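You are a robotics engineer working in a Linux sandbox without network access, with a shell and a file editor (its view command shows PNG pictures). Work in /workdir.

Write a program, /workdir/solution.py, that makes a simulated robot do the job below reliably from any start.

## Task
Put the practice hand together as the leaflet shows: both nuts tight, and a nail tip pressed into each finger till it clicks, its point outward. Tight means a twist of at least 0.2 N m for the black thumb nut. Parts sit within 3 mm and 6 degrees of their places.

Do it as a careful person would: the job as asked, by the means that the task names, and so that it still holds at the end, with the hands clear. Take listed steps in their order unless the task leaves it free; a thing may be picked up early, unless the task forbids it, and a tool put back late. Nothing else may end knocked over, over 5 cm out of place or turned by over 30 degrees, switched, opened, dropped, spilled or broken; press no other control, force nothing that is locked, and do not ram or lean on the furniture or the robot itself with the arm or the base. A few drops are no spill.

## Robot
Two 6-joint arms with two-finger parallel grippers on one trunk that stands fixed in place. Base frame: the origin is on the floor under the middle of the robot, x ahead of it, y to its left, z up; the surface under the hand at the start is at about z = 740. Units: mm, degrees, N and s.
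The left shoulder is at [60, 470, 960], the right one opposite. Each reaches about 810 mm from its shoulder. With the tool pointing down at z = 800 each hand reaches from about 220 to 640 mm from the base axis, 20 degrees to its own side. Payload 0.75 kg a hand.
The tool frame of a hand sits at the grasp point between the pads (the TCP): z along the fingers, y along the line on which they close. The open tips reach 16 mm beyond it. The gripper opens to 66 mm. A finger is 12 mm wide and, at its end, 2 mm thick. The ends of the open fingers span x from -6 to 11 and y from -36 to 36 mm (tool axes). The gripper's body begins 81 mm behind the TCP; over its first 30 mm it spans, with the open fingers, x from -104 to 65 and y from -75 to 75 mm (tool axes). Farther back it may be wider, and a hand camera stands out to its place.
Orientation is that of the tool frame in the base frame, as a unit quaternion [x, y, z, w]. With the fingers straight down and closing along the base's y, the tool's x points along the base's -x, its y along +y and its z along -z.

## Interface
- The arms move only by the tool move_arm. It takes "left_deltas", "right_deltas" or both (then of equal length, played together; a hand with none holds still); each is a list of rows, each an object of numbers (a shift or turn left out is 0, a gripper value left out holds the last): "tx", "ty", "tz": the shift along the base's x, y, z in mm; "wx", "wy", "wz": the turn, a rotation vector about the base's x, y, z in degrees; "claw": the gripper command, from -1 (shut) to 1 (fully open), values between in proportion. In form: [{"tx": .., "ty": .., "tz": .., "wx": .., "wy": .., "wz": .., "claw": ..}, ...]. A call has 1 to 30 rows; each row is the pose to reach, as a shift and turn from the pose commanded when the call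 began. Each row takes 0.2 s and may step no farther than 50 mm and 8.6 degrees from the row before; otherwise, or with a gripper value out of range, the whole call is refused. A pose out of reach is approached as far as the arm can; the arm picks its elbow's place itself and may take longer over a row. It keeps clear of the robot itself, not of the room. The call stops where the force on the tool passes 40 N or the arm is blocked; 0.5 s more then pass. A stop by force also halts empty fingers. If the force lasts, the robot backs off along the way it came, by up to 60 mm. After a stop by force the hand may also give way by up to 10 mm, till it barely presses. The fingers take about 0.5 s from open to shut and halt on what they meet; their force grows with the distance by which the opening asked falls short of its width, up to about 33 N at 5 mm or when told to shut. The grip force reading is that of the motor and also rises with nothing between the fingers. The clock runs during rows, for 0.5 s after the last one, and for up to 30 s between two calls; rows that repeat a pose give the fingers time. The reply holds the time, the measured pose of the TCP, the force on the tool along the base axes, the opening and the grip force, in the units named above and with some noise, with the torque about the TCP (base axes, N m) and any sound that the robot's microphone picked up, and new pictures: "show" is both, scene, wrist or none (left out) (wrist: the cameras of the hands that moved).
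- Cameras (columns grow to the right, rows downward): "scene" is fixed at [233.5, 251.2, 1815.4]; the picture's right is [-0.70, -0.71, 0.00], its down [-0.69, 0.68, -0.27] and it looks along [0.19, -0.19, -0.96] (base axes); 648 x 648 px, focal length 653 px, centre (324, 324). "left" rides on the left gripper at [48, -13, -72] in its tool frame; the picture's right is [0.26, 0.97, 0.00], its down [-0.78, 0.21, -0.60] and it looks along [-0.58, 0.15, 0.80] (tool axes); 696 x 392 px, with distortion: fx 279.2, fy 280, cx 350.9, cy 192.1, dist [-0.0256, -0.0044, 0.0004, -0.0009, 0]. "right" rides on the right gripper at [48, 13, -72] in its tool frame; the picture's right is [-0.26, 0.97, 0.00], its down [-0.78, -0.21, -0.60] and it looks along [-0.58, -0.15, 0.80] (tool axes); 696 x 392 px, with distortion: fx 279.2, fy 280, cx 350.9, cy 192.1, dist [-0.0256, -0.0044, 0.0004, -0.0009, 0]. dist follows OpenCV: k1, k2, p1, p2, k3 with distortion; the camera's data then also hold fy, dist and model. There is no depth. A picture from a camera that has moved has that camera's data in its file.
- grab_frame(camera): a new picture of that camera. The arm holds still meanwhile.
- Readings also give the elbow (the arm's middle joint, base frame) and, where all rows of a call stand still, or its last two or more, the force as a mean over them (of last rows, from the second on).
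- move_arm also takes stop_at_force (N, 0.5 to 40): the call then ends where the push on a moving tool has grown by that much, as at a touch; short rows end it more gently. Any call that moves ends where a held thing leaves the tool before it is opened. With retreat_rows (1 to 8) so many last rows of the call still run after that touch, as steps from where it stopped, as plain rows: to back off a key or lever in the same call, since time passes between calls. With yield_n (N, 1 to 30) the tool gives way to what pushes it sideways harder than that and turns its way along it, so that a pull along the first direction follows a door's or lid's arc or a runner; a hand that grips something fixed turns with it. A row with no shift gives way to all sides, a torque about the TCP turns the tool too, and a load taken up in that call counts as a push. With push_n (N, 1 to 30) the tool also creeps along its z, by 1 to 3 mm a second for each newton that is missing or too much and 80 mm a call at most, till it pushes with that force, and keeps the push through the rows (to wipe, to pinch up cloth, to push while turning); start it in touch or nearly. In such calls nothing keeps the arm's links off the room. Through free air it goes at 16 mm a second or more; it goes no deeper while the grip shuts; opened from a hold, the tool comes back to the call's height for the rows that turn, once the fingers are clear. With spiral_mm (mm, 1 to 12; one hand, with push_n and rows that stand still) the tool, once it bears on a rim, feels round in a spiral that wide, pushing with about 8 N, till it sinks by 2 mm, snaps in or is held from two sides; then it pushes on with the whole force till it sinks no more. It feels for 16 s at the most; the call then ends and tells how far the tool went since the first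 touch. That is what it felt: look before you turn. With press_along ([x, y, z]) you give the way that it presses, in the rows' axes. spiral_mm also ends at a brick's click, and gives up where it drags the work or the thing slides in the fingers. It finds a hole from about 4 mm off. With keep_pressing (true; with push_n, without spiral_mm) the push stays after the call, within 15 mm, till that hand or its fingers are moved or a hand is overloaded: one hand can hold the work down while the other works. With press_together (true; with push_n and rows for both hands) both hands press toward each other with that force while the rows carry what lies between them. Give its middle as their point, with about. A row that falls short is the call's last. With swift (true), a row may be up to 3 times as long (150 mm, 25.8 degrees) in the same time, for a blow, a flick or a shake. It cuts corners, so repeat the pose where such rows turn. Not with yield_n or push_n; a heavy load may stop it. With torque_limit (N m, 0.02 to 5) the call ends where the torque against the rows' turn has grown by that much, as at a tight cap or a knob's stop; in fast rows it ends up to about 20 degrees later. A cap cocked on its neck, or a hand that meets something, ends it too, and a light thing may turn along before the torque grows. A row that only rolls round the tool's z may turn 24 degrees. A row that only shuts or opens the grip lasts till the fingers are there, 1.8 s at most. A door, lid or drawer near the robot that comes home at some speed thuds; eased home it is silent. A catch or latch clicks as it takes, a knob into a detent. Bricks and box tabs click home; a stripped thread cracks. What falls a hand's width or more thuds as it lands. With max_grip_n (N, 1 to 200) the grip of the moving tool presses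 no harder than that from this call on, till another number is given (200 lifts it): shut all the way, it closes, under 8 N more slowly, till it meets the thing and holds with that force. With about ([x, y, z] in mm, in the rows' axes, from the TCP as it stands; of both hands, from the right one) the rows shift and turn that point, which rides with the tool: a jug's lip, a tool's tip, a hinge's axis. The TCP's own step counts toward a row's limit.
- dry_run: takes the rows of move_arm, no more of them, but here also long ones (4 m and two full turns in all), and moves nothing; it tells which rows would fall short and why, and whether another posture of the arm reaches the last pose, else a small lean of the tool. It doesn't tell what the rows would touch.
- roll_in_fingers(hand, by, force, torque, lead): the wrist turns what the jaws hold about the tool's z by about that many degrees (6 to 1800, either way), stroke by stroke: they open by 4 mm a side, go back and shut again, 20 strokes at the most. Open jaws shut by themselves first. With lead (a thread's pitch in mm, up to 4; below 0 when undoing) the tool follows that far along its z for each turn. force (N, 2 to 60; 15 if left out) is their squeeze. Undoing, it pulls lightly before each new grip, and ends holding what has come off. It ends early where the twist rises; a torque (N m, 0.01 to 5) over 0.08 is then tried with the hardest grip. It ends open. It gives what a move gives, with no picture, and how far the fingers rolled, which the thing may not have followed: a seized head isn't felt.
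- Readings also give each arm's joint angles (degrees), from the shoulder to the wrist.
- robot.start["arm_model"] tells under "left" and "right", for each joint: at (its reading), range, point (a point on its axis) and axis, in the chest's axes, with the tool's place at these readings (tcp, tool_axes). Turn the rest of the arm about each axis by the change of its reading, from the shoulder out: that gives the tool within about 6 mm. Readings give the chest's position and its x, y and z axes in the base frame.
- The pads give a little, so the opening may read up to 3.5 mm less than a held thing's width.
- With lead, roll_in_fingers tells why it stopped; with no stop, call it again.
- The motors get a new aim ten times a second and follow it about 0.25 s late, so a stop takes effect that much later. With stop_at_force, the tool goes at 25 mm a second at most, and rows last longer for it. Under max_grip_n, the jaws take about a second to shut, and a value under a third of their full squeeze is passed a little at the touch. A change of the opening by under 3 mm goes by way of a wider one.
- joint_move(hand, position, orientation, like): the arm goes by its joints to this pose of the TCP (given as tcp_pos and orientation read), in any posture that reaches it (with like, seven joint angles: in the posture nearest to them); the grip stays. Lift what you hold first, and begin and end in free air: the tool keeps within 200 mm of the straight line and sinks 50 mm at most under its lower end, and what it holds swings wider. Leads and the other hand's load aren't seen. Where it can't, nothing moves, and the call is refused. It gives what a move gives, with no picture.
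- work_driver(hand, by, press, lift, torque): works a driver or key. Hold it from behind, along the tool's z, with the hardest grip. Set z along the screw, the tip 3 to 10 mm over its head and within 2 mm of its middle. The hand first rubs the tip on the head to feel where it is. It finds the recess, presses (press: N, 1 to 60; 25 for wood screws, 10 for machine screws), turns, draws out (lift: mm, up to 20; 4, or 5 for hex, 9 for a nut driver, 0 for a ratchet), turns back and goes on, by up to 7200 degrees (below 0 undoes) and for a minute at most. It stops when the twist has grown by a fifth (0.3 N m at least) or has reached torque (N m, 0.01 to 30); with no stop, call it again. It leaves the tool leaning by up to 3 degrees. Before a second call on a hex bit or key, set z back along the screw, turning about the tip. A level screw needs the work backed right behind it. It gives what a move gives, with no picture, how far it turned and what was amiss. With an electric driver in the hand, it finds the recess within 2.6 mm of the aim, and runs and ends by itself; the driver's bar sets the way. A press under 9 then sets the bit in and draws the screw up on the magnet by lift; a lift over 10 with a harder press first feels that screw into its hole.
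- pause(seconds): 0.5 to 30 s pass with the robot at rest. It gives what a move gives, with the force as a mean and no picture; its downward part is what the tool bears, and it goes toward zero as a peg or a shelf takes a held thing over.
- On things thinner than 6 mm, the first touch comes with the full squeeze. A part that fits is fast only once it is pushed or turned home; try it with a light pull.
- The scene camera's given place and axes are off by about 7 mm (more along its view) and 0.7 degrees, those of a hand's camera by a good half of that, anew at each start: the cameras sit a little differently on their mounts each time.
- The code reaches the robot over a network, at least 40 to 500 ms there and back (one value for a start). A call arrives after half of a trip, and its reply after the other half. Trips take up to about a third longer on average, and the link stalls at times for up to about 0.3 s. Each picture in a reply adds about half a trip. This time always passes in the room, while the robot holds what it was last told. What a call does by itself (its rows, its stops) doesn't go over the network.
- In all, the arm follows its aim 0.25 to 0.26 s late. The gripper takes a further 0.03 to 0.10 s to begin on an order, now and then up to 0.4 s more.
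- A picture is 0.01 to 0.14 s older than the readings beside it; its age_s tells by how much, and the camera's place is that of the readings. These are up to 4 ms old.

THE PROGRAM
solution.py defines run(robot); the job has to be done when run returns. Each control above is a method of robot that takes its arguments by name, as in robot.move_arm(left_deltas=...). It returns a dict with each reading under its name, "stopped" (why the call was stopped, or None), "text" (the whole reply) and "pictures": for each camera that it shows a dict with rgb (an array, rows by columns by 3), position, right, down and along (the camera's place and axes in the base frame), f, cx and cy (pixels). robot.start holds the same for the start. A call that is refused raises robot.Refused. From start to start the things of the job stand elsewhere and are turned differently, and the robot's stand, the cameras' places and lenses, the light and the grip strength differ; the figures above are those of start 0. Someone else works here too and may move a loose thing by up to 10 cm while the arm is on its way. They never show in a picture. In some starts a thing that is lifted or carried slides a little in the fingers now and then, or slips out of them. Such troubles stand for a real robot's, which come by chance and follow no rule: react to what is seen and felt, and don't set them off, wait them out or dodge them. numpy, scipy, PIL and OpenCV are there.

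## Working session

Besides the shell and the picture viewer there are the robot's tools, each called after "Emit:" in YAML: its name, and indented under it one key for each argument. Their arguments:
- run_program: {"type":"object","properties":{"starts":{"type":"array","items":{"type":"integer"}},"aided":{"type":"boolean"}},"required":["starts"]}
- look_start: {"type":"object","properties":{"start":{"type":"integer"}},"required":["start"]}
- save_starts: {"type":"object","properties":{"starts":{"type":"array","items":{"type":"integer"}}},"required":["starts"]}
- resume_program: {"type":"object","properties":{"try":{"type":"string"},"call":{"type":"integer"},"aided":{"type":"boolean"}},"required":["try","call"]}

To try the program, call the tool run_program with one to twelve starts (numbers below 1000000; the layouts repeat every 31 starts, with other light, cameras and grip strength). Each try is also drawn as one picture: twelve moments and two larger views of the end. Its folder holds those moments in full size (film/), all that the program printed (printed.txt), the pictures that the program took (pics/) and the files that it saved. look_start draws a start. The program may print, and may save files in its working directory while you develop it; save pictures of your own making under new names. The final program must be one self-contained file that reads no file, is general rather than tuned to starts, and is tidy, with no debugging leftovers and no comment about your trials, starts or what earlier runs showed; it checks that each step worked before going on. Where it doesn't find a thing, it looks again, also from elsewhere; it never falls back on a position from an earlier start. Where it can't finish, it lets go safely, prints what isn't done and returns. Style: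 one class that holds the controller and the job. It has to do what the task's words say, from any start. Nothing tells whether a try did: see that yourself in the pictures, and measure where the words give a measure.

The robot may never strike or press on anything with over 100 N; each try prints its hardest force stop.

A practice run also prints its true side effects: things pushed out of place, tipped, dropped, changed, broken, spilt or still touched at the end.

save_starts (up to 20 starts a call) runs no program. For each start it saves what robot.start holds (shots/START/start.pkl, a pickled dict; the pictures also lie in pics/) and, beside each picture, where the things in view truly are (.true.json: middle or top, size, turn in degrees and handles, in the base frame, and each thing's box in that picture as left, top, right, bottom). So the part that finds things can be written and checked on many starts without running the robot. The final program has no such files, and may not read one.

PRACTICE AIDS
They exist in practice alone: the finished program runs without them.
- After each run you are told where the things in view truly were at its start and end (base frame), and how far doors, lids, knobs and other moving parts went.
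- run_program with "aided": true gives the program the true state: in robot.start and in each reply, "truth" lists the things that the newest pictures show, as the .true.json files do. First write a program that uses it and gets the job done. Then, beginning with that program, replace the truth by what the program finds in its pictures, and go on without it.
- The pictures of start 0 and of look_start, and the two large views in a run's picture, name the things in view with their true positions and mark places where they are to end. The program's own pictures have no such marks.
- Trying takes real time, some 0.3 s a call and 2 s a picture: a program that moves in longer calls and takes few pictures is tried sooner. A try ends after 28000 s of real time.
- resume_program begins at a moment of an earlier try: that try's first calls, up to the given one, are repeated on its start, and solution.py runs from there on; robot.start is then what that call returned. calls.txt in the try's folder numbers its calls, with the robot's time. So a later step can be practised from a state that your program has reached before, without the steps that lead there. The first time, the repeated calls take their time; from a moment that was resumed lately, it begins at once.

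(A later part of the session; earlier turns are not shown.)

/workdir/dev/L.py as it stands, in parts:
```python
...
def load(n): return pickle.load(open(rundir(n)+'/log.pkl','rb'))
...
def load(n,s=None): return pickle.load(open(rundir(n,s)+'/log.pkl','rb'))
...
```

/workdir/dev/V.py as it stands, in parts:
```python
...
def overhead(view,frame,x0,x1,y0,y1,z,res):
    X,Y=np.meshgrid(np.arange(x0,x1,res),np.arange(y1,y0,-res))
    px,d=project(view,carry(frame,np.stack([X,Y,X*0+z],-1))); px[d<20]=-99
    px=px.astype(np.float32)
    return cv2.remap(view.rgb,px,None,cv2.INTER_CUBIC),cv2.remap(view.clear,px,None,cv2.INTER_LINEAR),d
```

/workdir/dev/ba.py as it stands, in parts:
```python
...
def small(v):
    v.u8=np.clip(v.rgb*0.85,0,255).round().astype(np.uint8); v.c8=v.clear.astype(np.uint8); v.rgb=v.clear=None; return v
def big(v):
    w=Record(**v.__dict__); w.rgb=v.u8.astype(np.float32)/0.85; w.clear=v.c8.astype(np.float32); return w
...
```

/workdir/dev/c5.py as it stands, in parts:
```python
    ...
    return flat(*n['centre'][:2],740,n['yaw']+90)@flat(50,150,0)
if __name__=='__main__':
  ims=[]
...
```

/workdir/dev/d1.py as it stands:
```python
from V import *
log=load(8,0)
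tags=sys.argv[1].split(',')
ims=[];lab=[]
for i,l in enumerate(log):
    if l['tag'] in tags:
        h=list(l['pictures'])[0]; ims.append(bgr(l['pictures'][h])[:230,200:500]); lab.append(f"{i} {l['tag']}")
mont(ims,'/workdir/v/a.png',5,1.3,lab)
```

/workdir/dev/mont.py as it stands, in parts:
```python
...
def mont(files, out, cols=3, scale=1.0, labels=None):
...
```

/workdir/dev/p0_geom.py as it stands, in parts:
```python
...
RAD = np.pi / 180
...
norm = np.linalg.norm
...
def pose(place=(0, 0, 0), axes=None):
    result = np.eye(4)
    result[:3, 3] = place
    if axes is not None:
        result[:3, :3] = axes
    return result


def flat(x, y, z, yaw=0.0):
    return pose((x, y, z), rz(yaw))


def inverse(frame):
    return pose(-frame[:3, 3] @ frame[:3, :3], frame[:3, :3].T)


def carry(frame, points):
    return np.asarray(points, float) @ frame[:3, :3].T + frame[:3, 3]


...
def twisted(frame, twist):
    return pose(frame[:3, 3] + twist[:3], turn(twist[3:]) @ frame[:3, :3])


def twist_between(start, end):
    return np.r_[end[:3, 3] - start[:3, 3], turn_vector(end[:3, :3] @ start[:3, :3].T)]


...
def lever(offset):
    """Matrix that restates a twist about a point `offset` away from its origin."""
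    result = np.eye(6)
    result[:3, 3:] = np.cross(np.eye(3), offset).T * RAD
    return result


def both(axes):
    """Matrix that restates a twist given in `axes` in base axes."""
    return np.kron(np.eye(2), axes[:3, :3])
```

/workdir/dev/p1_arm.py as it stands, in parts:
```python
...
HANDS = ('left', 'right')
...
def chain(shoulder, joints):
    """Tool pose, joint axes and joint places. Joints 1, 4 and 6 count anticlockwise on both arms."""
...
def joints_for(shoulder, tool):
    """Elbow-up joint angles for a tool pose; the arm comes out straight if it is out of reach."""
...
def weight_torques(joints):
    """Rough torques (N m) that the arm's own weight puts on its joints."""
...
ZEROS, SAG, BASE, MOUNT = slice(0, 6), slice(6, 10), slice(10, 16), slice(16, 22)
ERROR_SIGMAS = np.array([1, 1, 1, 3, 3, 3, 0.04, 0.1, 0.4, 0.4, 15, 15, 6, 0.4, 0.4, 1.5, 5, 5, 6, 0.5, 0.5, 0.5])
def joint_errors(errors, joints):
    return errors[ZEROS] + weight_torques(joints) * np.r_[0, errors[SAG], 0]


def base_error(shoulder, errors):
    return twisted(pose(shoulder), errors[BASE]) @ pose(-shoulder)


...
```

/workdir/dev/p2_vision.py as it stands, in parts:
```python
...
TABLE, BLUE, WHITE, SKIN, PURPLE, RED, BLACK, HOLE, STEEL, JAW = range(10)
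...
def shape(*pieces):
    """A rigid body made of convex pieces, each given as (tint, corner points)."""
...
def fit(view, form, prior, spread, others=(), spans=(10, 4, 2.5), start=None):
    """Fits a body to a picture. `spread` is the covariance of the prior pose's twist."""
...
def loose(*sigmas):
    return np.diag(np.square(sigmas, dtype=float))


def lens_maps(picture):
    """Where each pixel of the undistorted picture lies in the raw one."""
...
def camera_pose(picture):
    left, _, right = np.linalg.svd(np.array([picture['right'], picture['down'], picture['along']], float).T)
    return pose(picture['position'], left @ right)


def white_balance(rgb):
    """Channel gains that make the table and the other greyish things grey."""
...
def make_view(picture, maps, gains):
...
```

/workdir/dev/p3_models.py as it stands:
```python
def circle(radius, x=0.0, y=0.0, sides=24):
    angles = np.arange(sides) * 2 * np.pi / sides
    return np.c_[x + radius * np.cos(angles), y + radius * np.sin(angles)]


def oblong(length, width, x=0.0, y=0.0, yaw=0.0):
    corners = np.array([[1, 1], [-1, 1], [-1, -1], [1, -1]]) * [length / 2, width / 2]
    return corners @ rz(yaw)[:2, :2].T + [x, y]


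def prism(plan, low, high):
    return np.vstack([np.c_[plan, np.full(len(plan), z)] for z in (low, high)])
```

View /workdir/v/a.png

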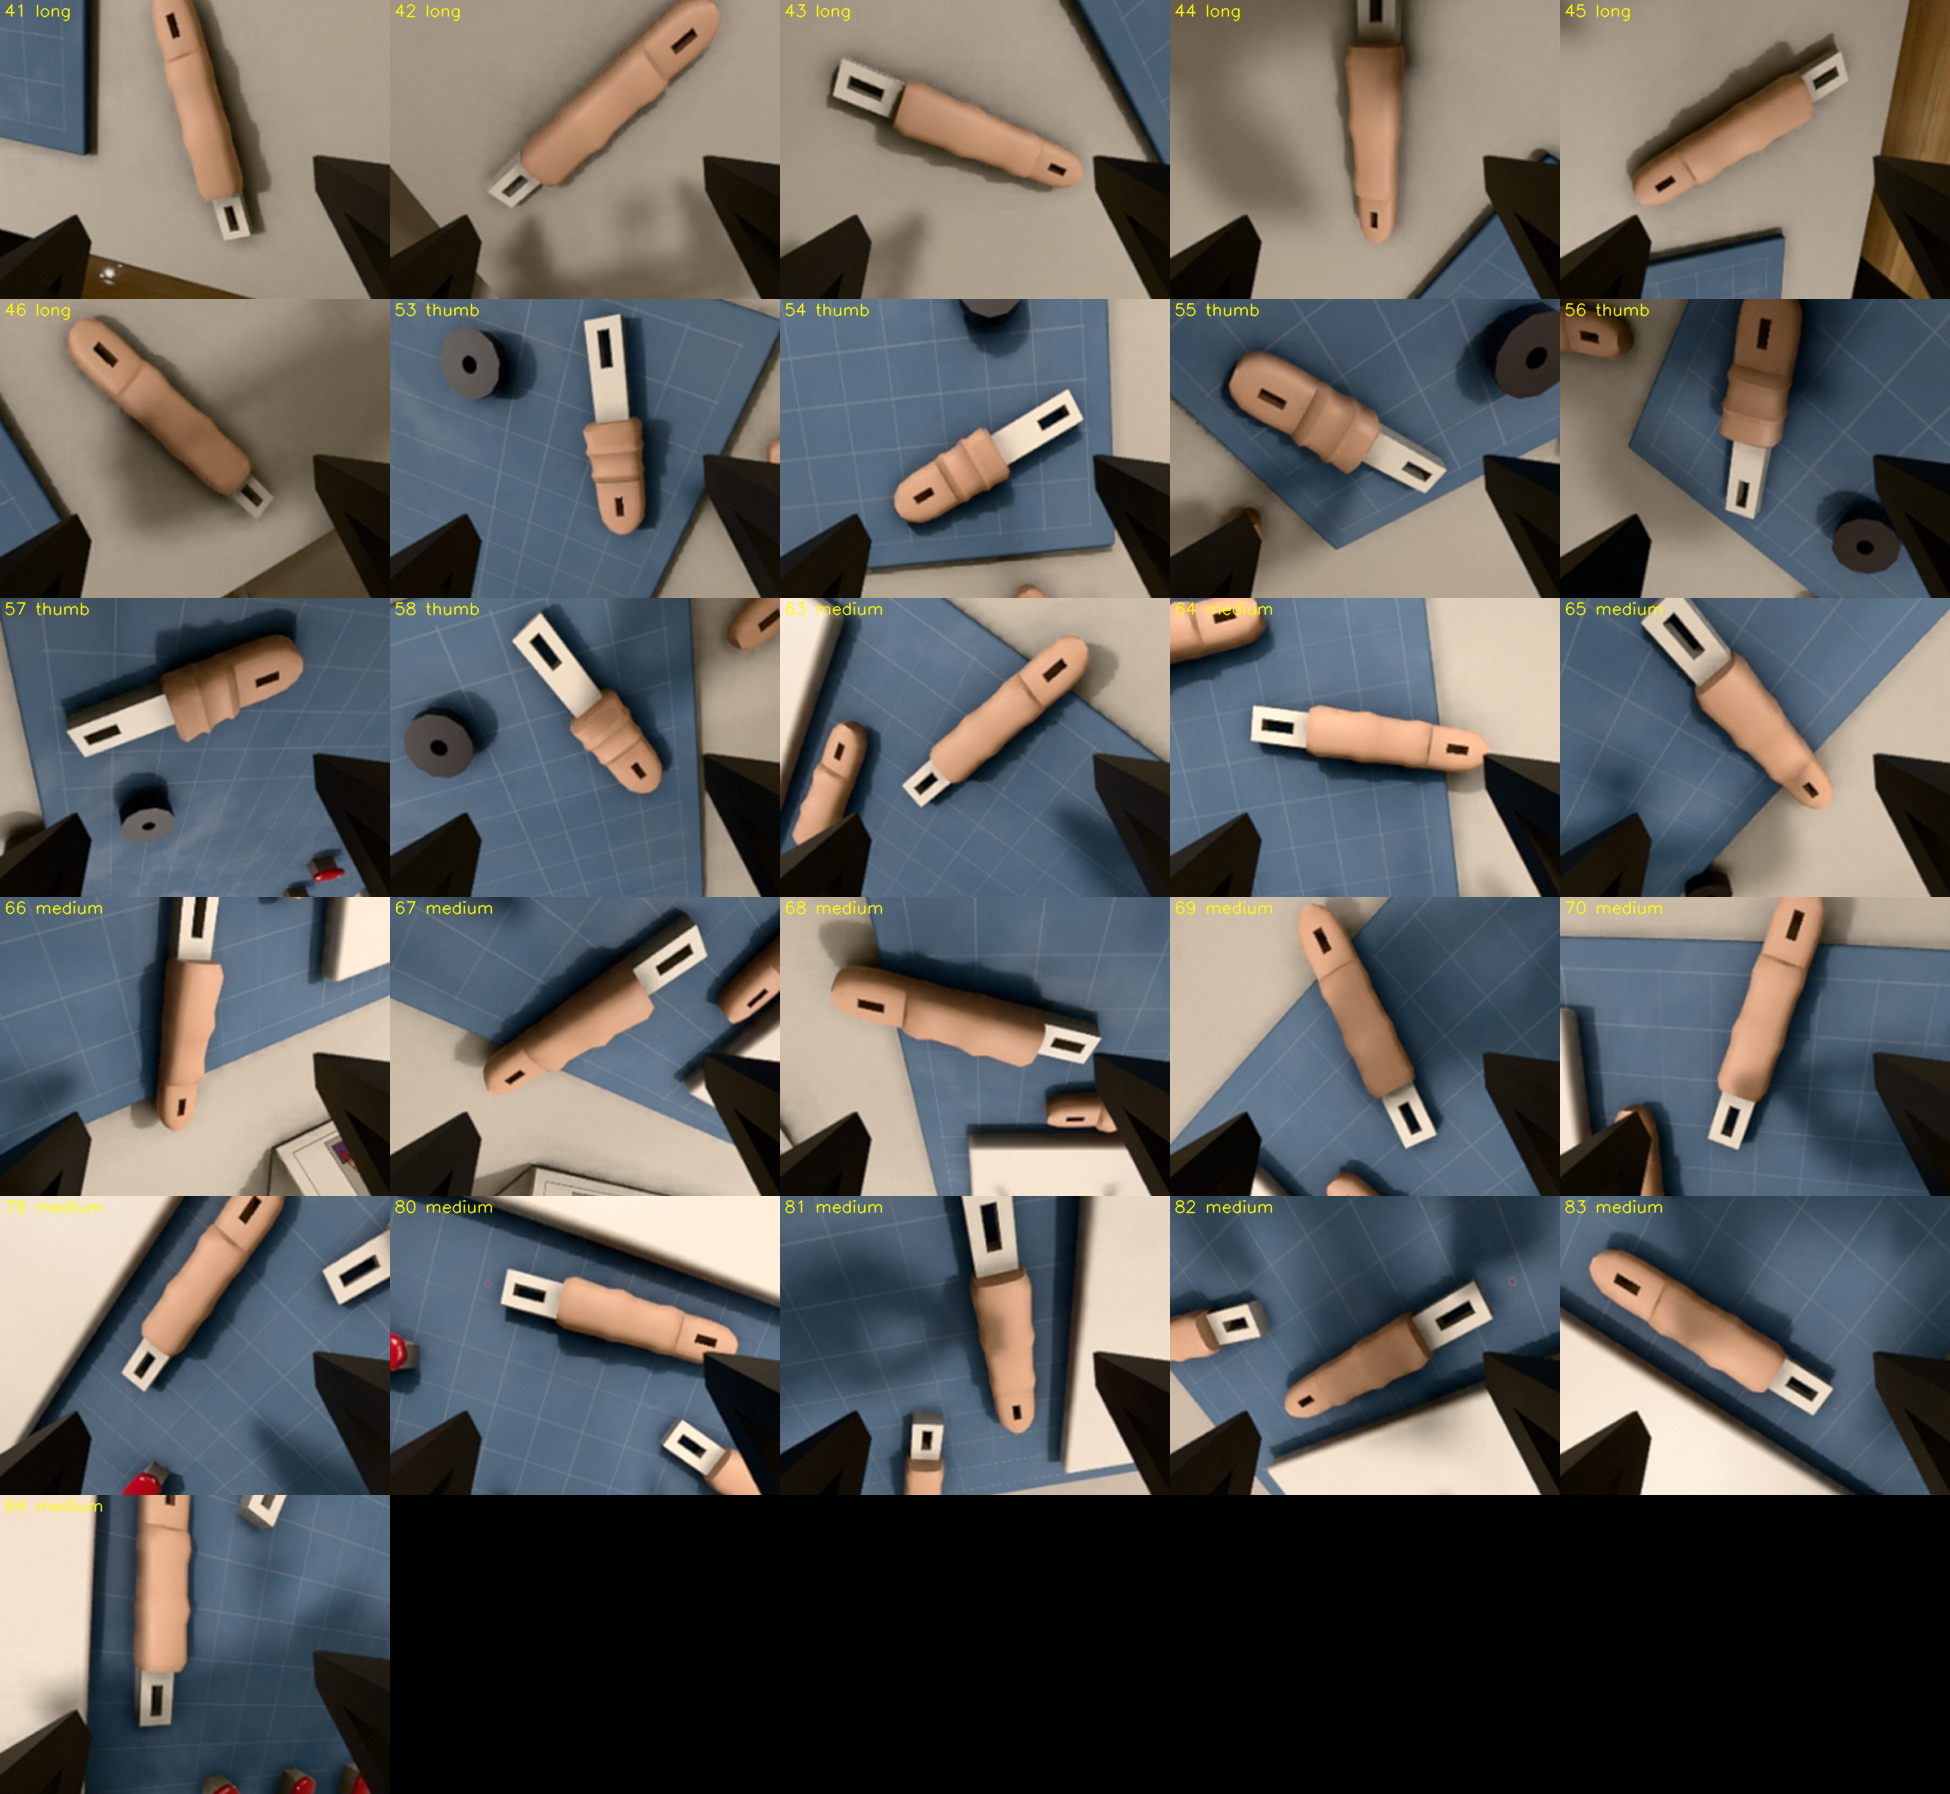

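```bash
cd /workdir; cat >> dev/p1_arm.py <<'E'


def camera_mount(arm, errors):
    return twisted(arm.mount, errors[MOUNT])


def camera_slopes(arm, errors, joints):
    """The hand camera's true pose, and its twist for a unit change of each of the arm's errors."""
    base = base_error(arm.shoulder, errors)
    tool, axes, places = chain(arm.shoulder, joints + joint_errors(errors, joints))
    camera = base @ tool @ camera_mount(arm, errors)
    axes = axes @ base[:3, :3].T
    by_joint = np.c_[np.cross(axes, camera[:3, 3] - carry(base, places)) * RAD, axes].T
    by_sag = (by_joint * weight_torques(joints))[:, 1:5]
    return camera, np.c_[by_joint, by_sag, lever(camera[:3, 3] - arm.shoulder), both(base @ tool)]


def blunted(certainty, slack):
    """The certainty that is left of a measurement once noise of covariance `slack` is added."""
    return np.linalg.solve(np.eye(len(slack)) + certainty @ slack, certainty)
E
cat > dev/d2.py <<'E'
from ba import *
log=load(8,0)
st=pickle.load(open('/workdir/shots/0/start.pkl','rb'))
def toolof(l,h): return pose(l[h+'_tcp_pos'],Rotation.from_quat(l[h+'_orientation']).as_matrix())
world=shape((BLUE,prism(oblong(297.8,778.2,458,20),740,746)),(WHITE,prism(oblong(241.2,178.8,461,25),746,756.6)),(PURPLE,prism(circle(13.5,463.3,95.1),756.6,784.3)),
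   (PURPLE,prism(oblong(134.7,47,320,371,64),746,772.6)),(BLACK,prism(circle(13,561,-264),746,759)),(WHITE,prism(circle(14,294,133),740,758)),(HOLE,prism(circle(3.5,294,133),757,758.02)))
VS=[];ARM={}
for h in HANDS:
    Ls=[(i,l) for i,l in enumerate(log) if h in l['pictures']]
    p0=st['pictures'][h]; maps=lens_maps(p0); g=white_balance(p0['rgb'])
    m=np.percentile(np.array([l['pictures'][h]['rgb'].max(2) for i,l in Ls if l['tag']!='jaw']),50,axis=0).astype(np.float32)
    jaw=cv2.dilate((cv2.remap(m,*maps,1)<65).astype(np.uint8),np.ones((9,9)))
    arm=Record(shoulder=np.add(st['chest position'],st['arm_model'][h]['point'][1]),mount=inverse(toolof(st,h))@camera_pose(p0),errors=np.zeros(22))
    arm.errors[:6]=dict(left=[-.4,-.1,-.3,1.4,-2.4,-1.7],right=[0,0,0,-.2,-2.4,1.5])[h]; arm.errors[10]=-8
    vs=[]
    for i,l in Ls:
        v=make_view(l['pictures'][h],maps,g); v.h=h; v.i=i; v.tag=l['tag']; v.width=l[h+'_gripper_width']
        if v.tag!='jaw': v.clear[jaw>0]=0
        v.joints=joints_for(arm.shoulder,v.pose@inverse(arm.mount)); v.drift=twist_between(toolof(l,h),v.pose@inverse(arm.mount)); vs.append(small(v))
    print(np.abs([v.drift for v in vs]).max(0),np.std([v.drift for v in vs],axis=0))
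    for sig,spans in ((6,(20,12,6,3)),(2,(8,4,2.5)),(1,(4,2.5))):
        obs=[]
        for v in vs:
            v.pose=camera_slopes(arm,arm.errors,v.joints)[0]
            if v.tag=='jaw': continue
            A=lever(-v.pose[:3,3]); r=fit(big(v),world,np.eye(4),A@loose(sig,sig,sig,sig/6,sig/6,sig/6)@A.T,spans=spans)
            if r.score>0.5:
                A=lever(r.pose[:3,3]-v.pose[:3,3])
                obs.append((v.joints,inverse(r.pose)@v.pose,blunted(A.T@r.certainty@A,loose(.4,.4,.4,.08,.08,.08))))
        for it in range(6):
            H=np.diag(ERROR_SIGMAS**-2.); gr=-H@arm.errors; cs=[]
            for q,C,W in obs:
                cam,J=camera_slopes(arm,arm.errors,q); e=twist_between(cam,C); c=e@W@e; cs.append(c); w=1/(1+c/(12 if it>1 else 1e3))
                H=H+w*J.T@W@J; gr=gr+w*J.T@W@e
            arm.errors+=np.linalg.solve(H,gr)
        print(h,len(obs),np.percentile(cs,[50,90]),arm.errors)
    print(np.sqrt(np.diag(np.linalg.inv(H))))
    for v in vs: v.pose=v.prior=camera_slopes(arm,arm.errors,v.joints)[0]
    VS+=vs; ARM[h]=arm
pickle.dump((VS,ARM),open('/workdir/dev/vs8.pkl','wb'))
E
python3 dev/d2.py
```

```text
[2.12 2.61 1.54 0.27 0.16 0.25] [0.93 1.   0.4  0.08 0.06 0.07]
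left 30 [ 3.74 11.12] [-0.12 -0.01 -0.02  1.46 -2.39 -1.74  0.02 -0.04  0.11 -0.08 -9.3  -0.55 -0.3   0.08  0.06 -0.26 -0.35 -2.3   5.02 -0.04 -0.08 -0.03]
left 30 [2.85 4.58] [-0.11 -0.01 -0.01  1.47 -2.38 -1.74  0.02 -0.05  0.14 -0.06 -9.26 -0.57 -0.11  0.07  0.09 -0.26 -0.47 -2.34  5.11 -0.06 -0.08 -0.03]
left 30 [1.98 3.62] [-0.11 -0.05 -0.01  1.45 -2.38 -1.74  0.02 -0.04  0.17 -0.04 -9.21 -0.63 -0.13  0.09  0.09 -0.25 -0.48 -2.34  5.23 -0.06 -0.08 -0.03]
[0.83 0.29 0.18 0.04 0.06 0.49 0.02 0.05 0.13 0.14 0.36 0.42 0.99 0.07 0.08 0.83 0.18 0.42 0.46 0.03 0.03 0.49]
[0.52 0.7  0.72 0.19 0.21 0.23] [0.2  0.23 0.19 0.08 0.09 0.06]
right 43 [2.23 6.02] [ 0.01  0.51 -0.5  -0.31 -2.38  1.72 -0.01  0.11  0.23 -0.3  -9.26  0.54 -0.02  0.03 -0.32  0.01  2.33  0.62  0.13  0.04  0.22  0.05]
right 43 [1.92 3.48] [ 0.    0.6  -0.56 -0.31 -2.38  1.7  -0.01  0.11  0.26 -0.37 -9.48  0.59 -0.06  0.05 -0.36  0.    2.39  0.6   0.    0.05  0.23  0.05]
right 43 [1.27 2.74] [ 0.    0.58 -0.57 -0.31 -2.37  1.71 -0.01  0.12  0.25 -0.39 -9.4   0.63 -0.21  0.05 -0.36  0.    2.4   0.61 -0.03  0.05  0.23  0.05]
[0.83 0.26 0.14 0.04 0.05 0.49 0.01 0.04 0.12 0.14 0.37 0.32 0.9  0.05 0.09 0.83 0.16 0.45 0.4  0.03 0.03 0.49]
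```

```bash
cd /workdir; cat > dev/d3.py <<'E'
from ba import *
VS,ARM=pickle.load(open('/workdir/dev/vs8.pkl','rb'))
def avg(frame,box,z,res,tags=None,mincos=0.6,pre=None):
    S=0;W=1e-9
    for v in VS:
        if v.tag=='jaw' or tags and v.tag not in tags: continue
        w=big(v)
        if pre: w.rgb=pre(w.rgb)
        im,c,d=overhead(w,frame,*box,z,res)
        X,Y=np.meshgrid(np.arange(box[0],box[1],res),np.arange(box[3],box[2],-res)); D=v.pose[:3,3]-carry(frame,np.stack([X,Y,X*0+z],-1)); dist=norm(D,axis=2)
        wt=(c>0.99)*(D[...,2]/dist>mincos)*(200/dist)**4
        S=S+im*wt[...,None]; W=W+wt
    return np.clip(S/W[...,None],0,255)[:,:,::-1].astype(np.uint8).copy()
def grid(im,box,res,step=10):
    for x in range(int(np.ceil(box[0]/step))*step,box[1],step):
        u=int((x-box[0])/res); im[::6,u]=(0,255,0); cv2.putText(im,str(x),(u-8,10),0,0.35,(0,255,255))
    for y in range(int(np.ceil((box[2]+1)/step))*step,box[3],step):
        u=int((box[3]-y)/res); im[u,::6]=(0,255,0); cv2.putText(im,str(y),(0,u),0,0.35,(0,255,255))
    return im
if __name__=='__main__':
    b=(-400,400,-160,160)
    def hp(rgb):
        return np.clip(128+6*(rgb-cv2.medianBlur(np.clip(rgb,0,255).astype(np.uint8),9)),60,220)
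    m=avg(flat(458,20,746,-90),b,0,0.5,pre=hp); cv2.imwrite('/workdir/v/a.png',m)
    from scipy.signal import find_peaks
    r=m[:,:,2].astype(float)
    for prof,f in ((np.median(r[60:-60],0),lambda k:-400+k*.5),(np.mean(r[:,1100:1520],1),lambda k:160-k*.5)):
        k,_=find_peaks(prof,height=138,distance=10); print([(round(float(f(i+(prof[i+1]-prof[i-1])/2/(2*prof[i]-prof[i-1]-prof[i+1]+1e-9))),1),int(prof[i]-128)) for i in k])
E
python3 dev/d3.py
```

```text
[(-358.8, 10), (-339.0, 38), (-318.9, 56), (-298.9, 63), (-239.4, 15), (-219.5, 17), (-199.1, 10), (-179.5, 10), (-139.4, 24), (-119.3, 15), (119.2, 11), (139.3, 22), (159.2, 27), (179.2, 36), (199.3, 27), (219.2, 21), (239.2, 12), (298.6, 63), (318.7, 56), (338.6, 46), (358.6, 35), (378.7, 29)]
[(138.4, 34), (118.4, 29), (98.8, 25), (79.2, 38), (59.2, 38), (39.5, 44), (19.5, 41), (-0.1, 42), (-19.8, 41), (-39.8, 24), (-59.4, 23), (-79.4, 44), (-99.1, 42), (-118.8, 43), (-138.9, 44)]
```

View /workdir/v/a.png

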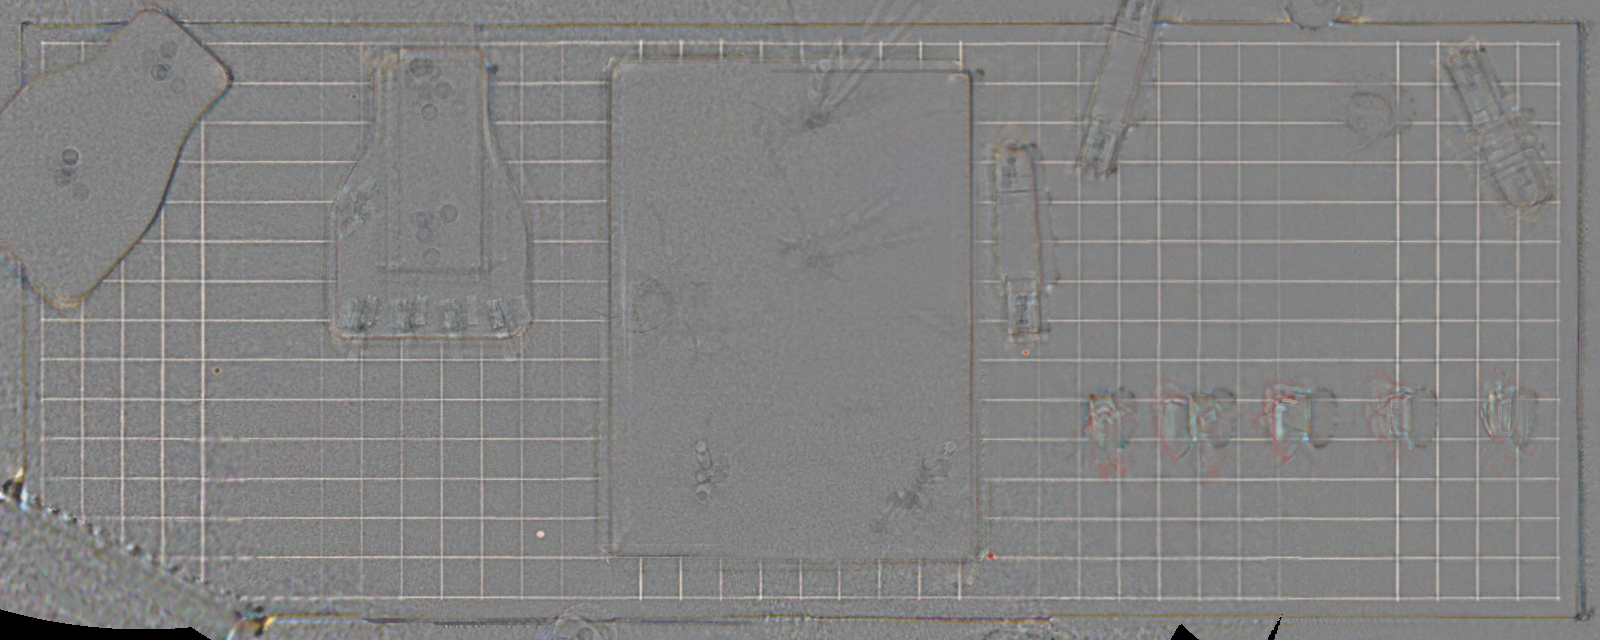

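```bash
cd /workdir; cat > dev/d4.py <<'E'
from d3 import *
b=(-58,58,-16,16); r=0.14
ims=[]
for tag,F in (('long',flat(333,-429,740,26)),('medium',flat(578,-139,746,-16)),('short',flat(583,-422,740,117)),('thumb',flat(553,-327,746,-155))):
    for z in (9,14):
        ims.append(grid(avg(F,b,z,r,[tag],0.7),b,r,5))
for z in (12,15): ims.append(grid(avg(flat(408,-280,746,180),(-29,29,-10,10),z,0.07,['nail'],0.7),(-29,29,-10,10),0.07,5))
mont(ims,'/workdir/v/a.png',2)
E
python3 dev/d4.py
```

```text
(no output)
```

View /workdir/v/a.png

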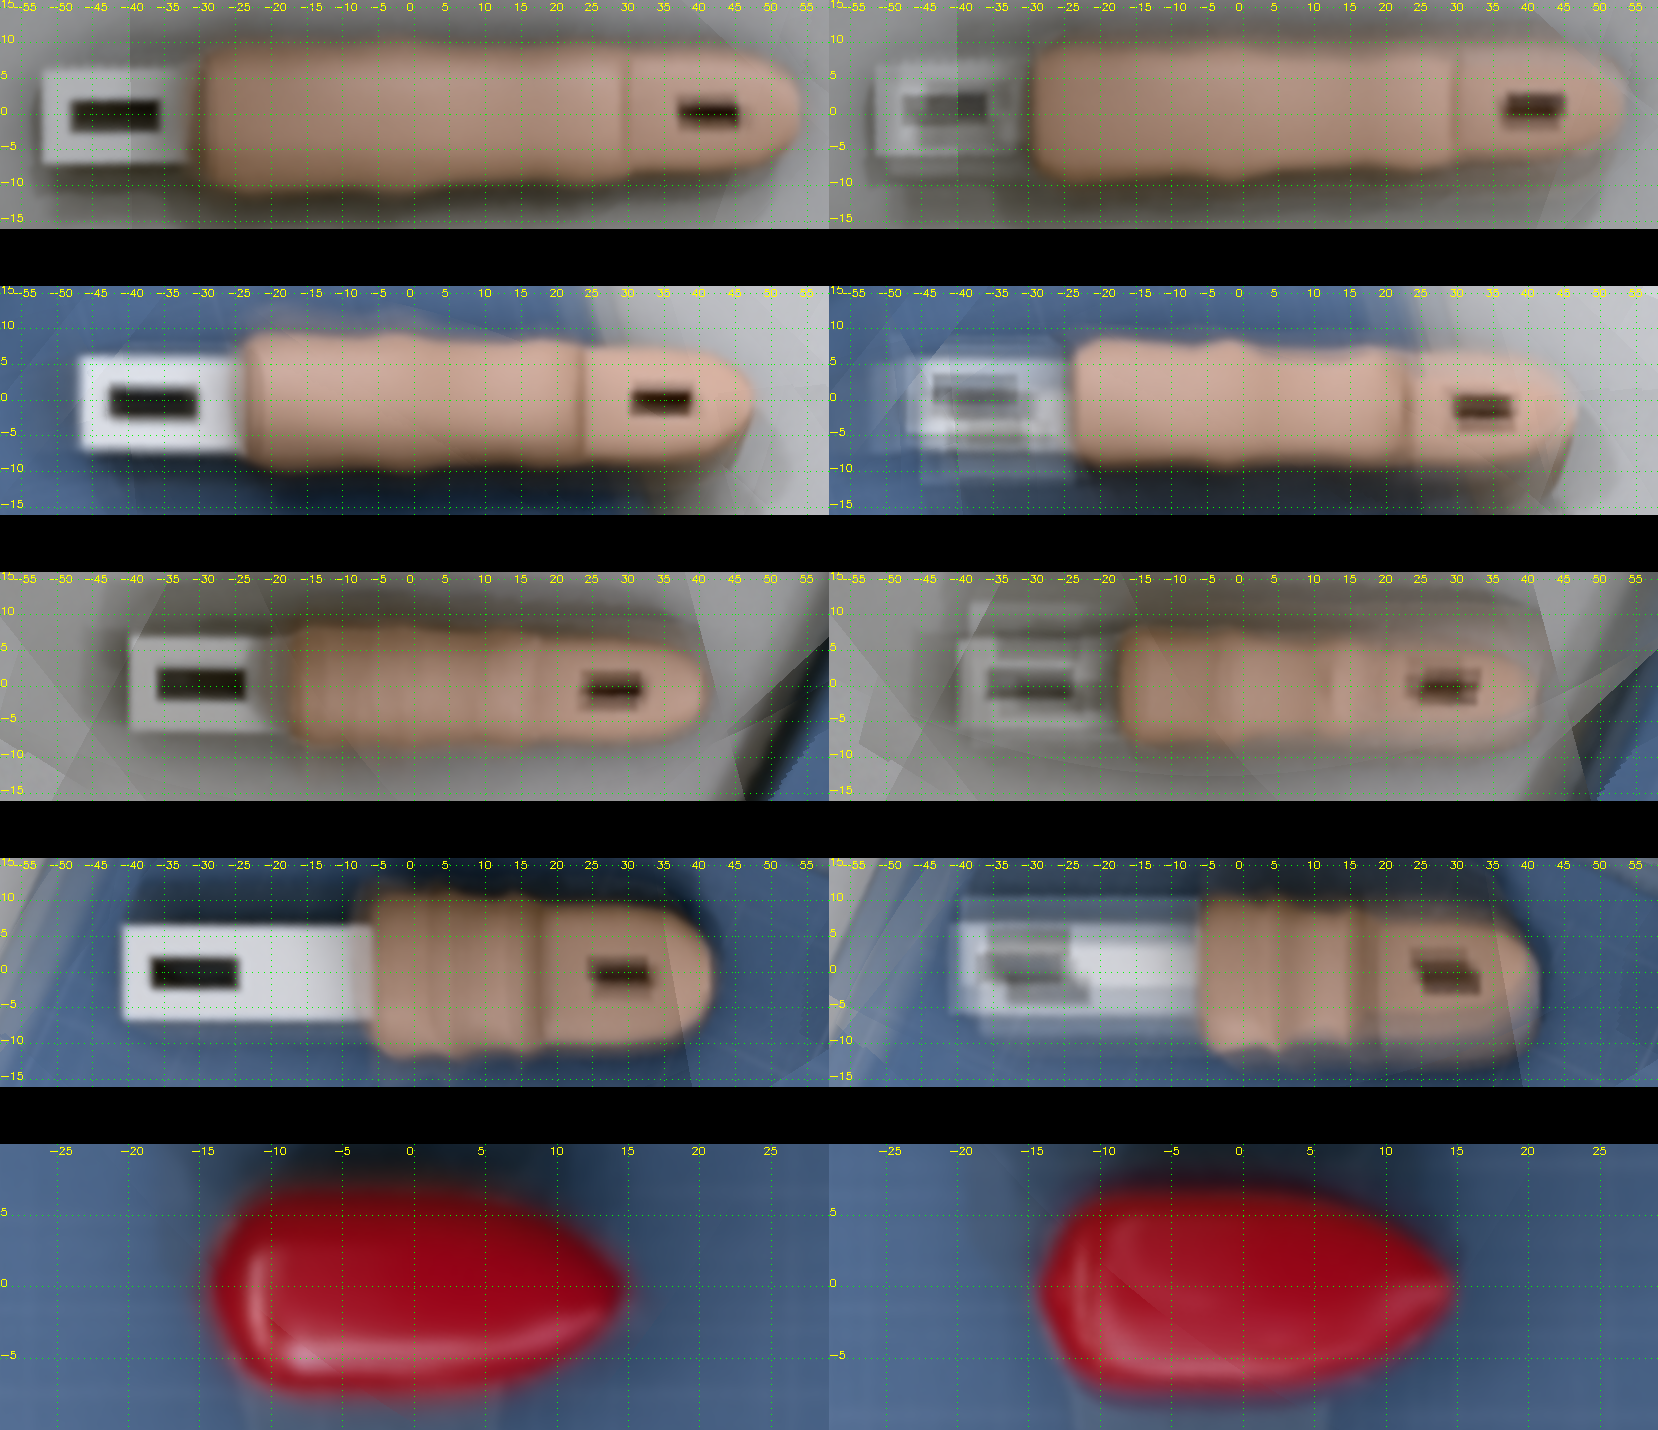

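```bash
cd /workdir; cat > dev/d5.py <<'E'
from d3 import *
b=(-78,78,-55,55); r=0.2
ims=[grid(avg(flat(517,205,746,180),b,z,r,['palm','pegs','dome']),b,r) for z in (8,18)]+[grid(avg(flat(547,370,746,137),b,z,r,['dome','palm']),b,r) for z in (5,14)]
mont(ims,'/workdir/v/a.png',2)
E
python3 dev/d5.py; cp v/a.png v/b.png; python3 dev/d1.py pegs,pin,stud,riser
```

```text
(no output)
```

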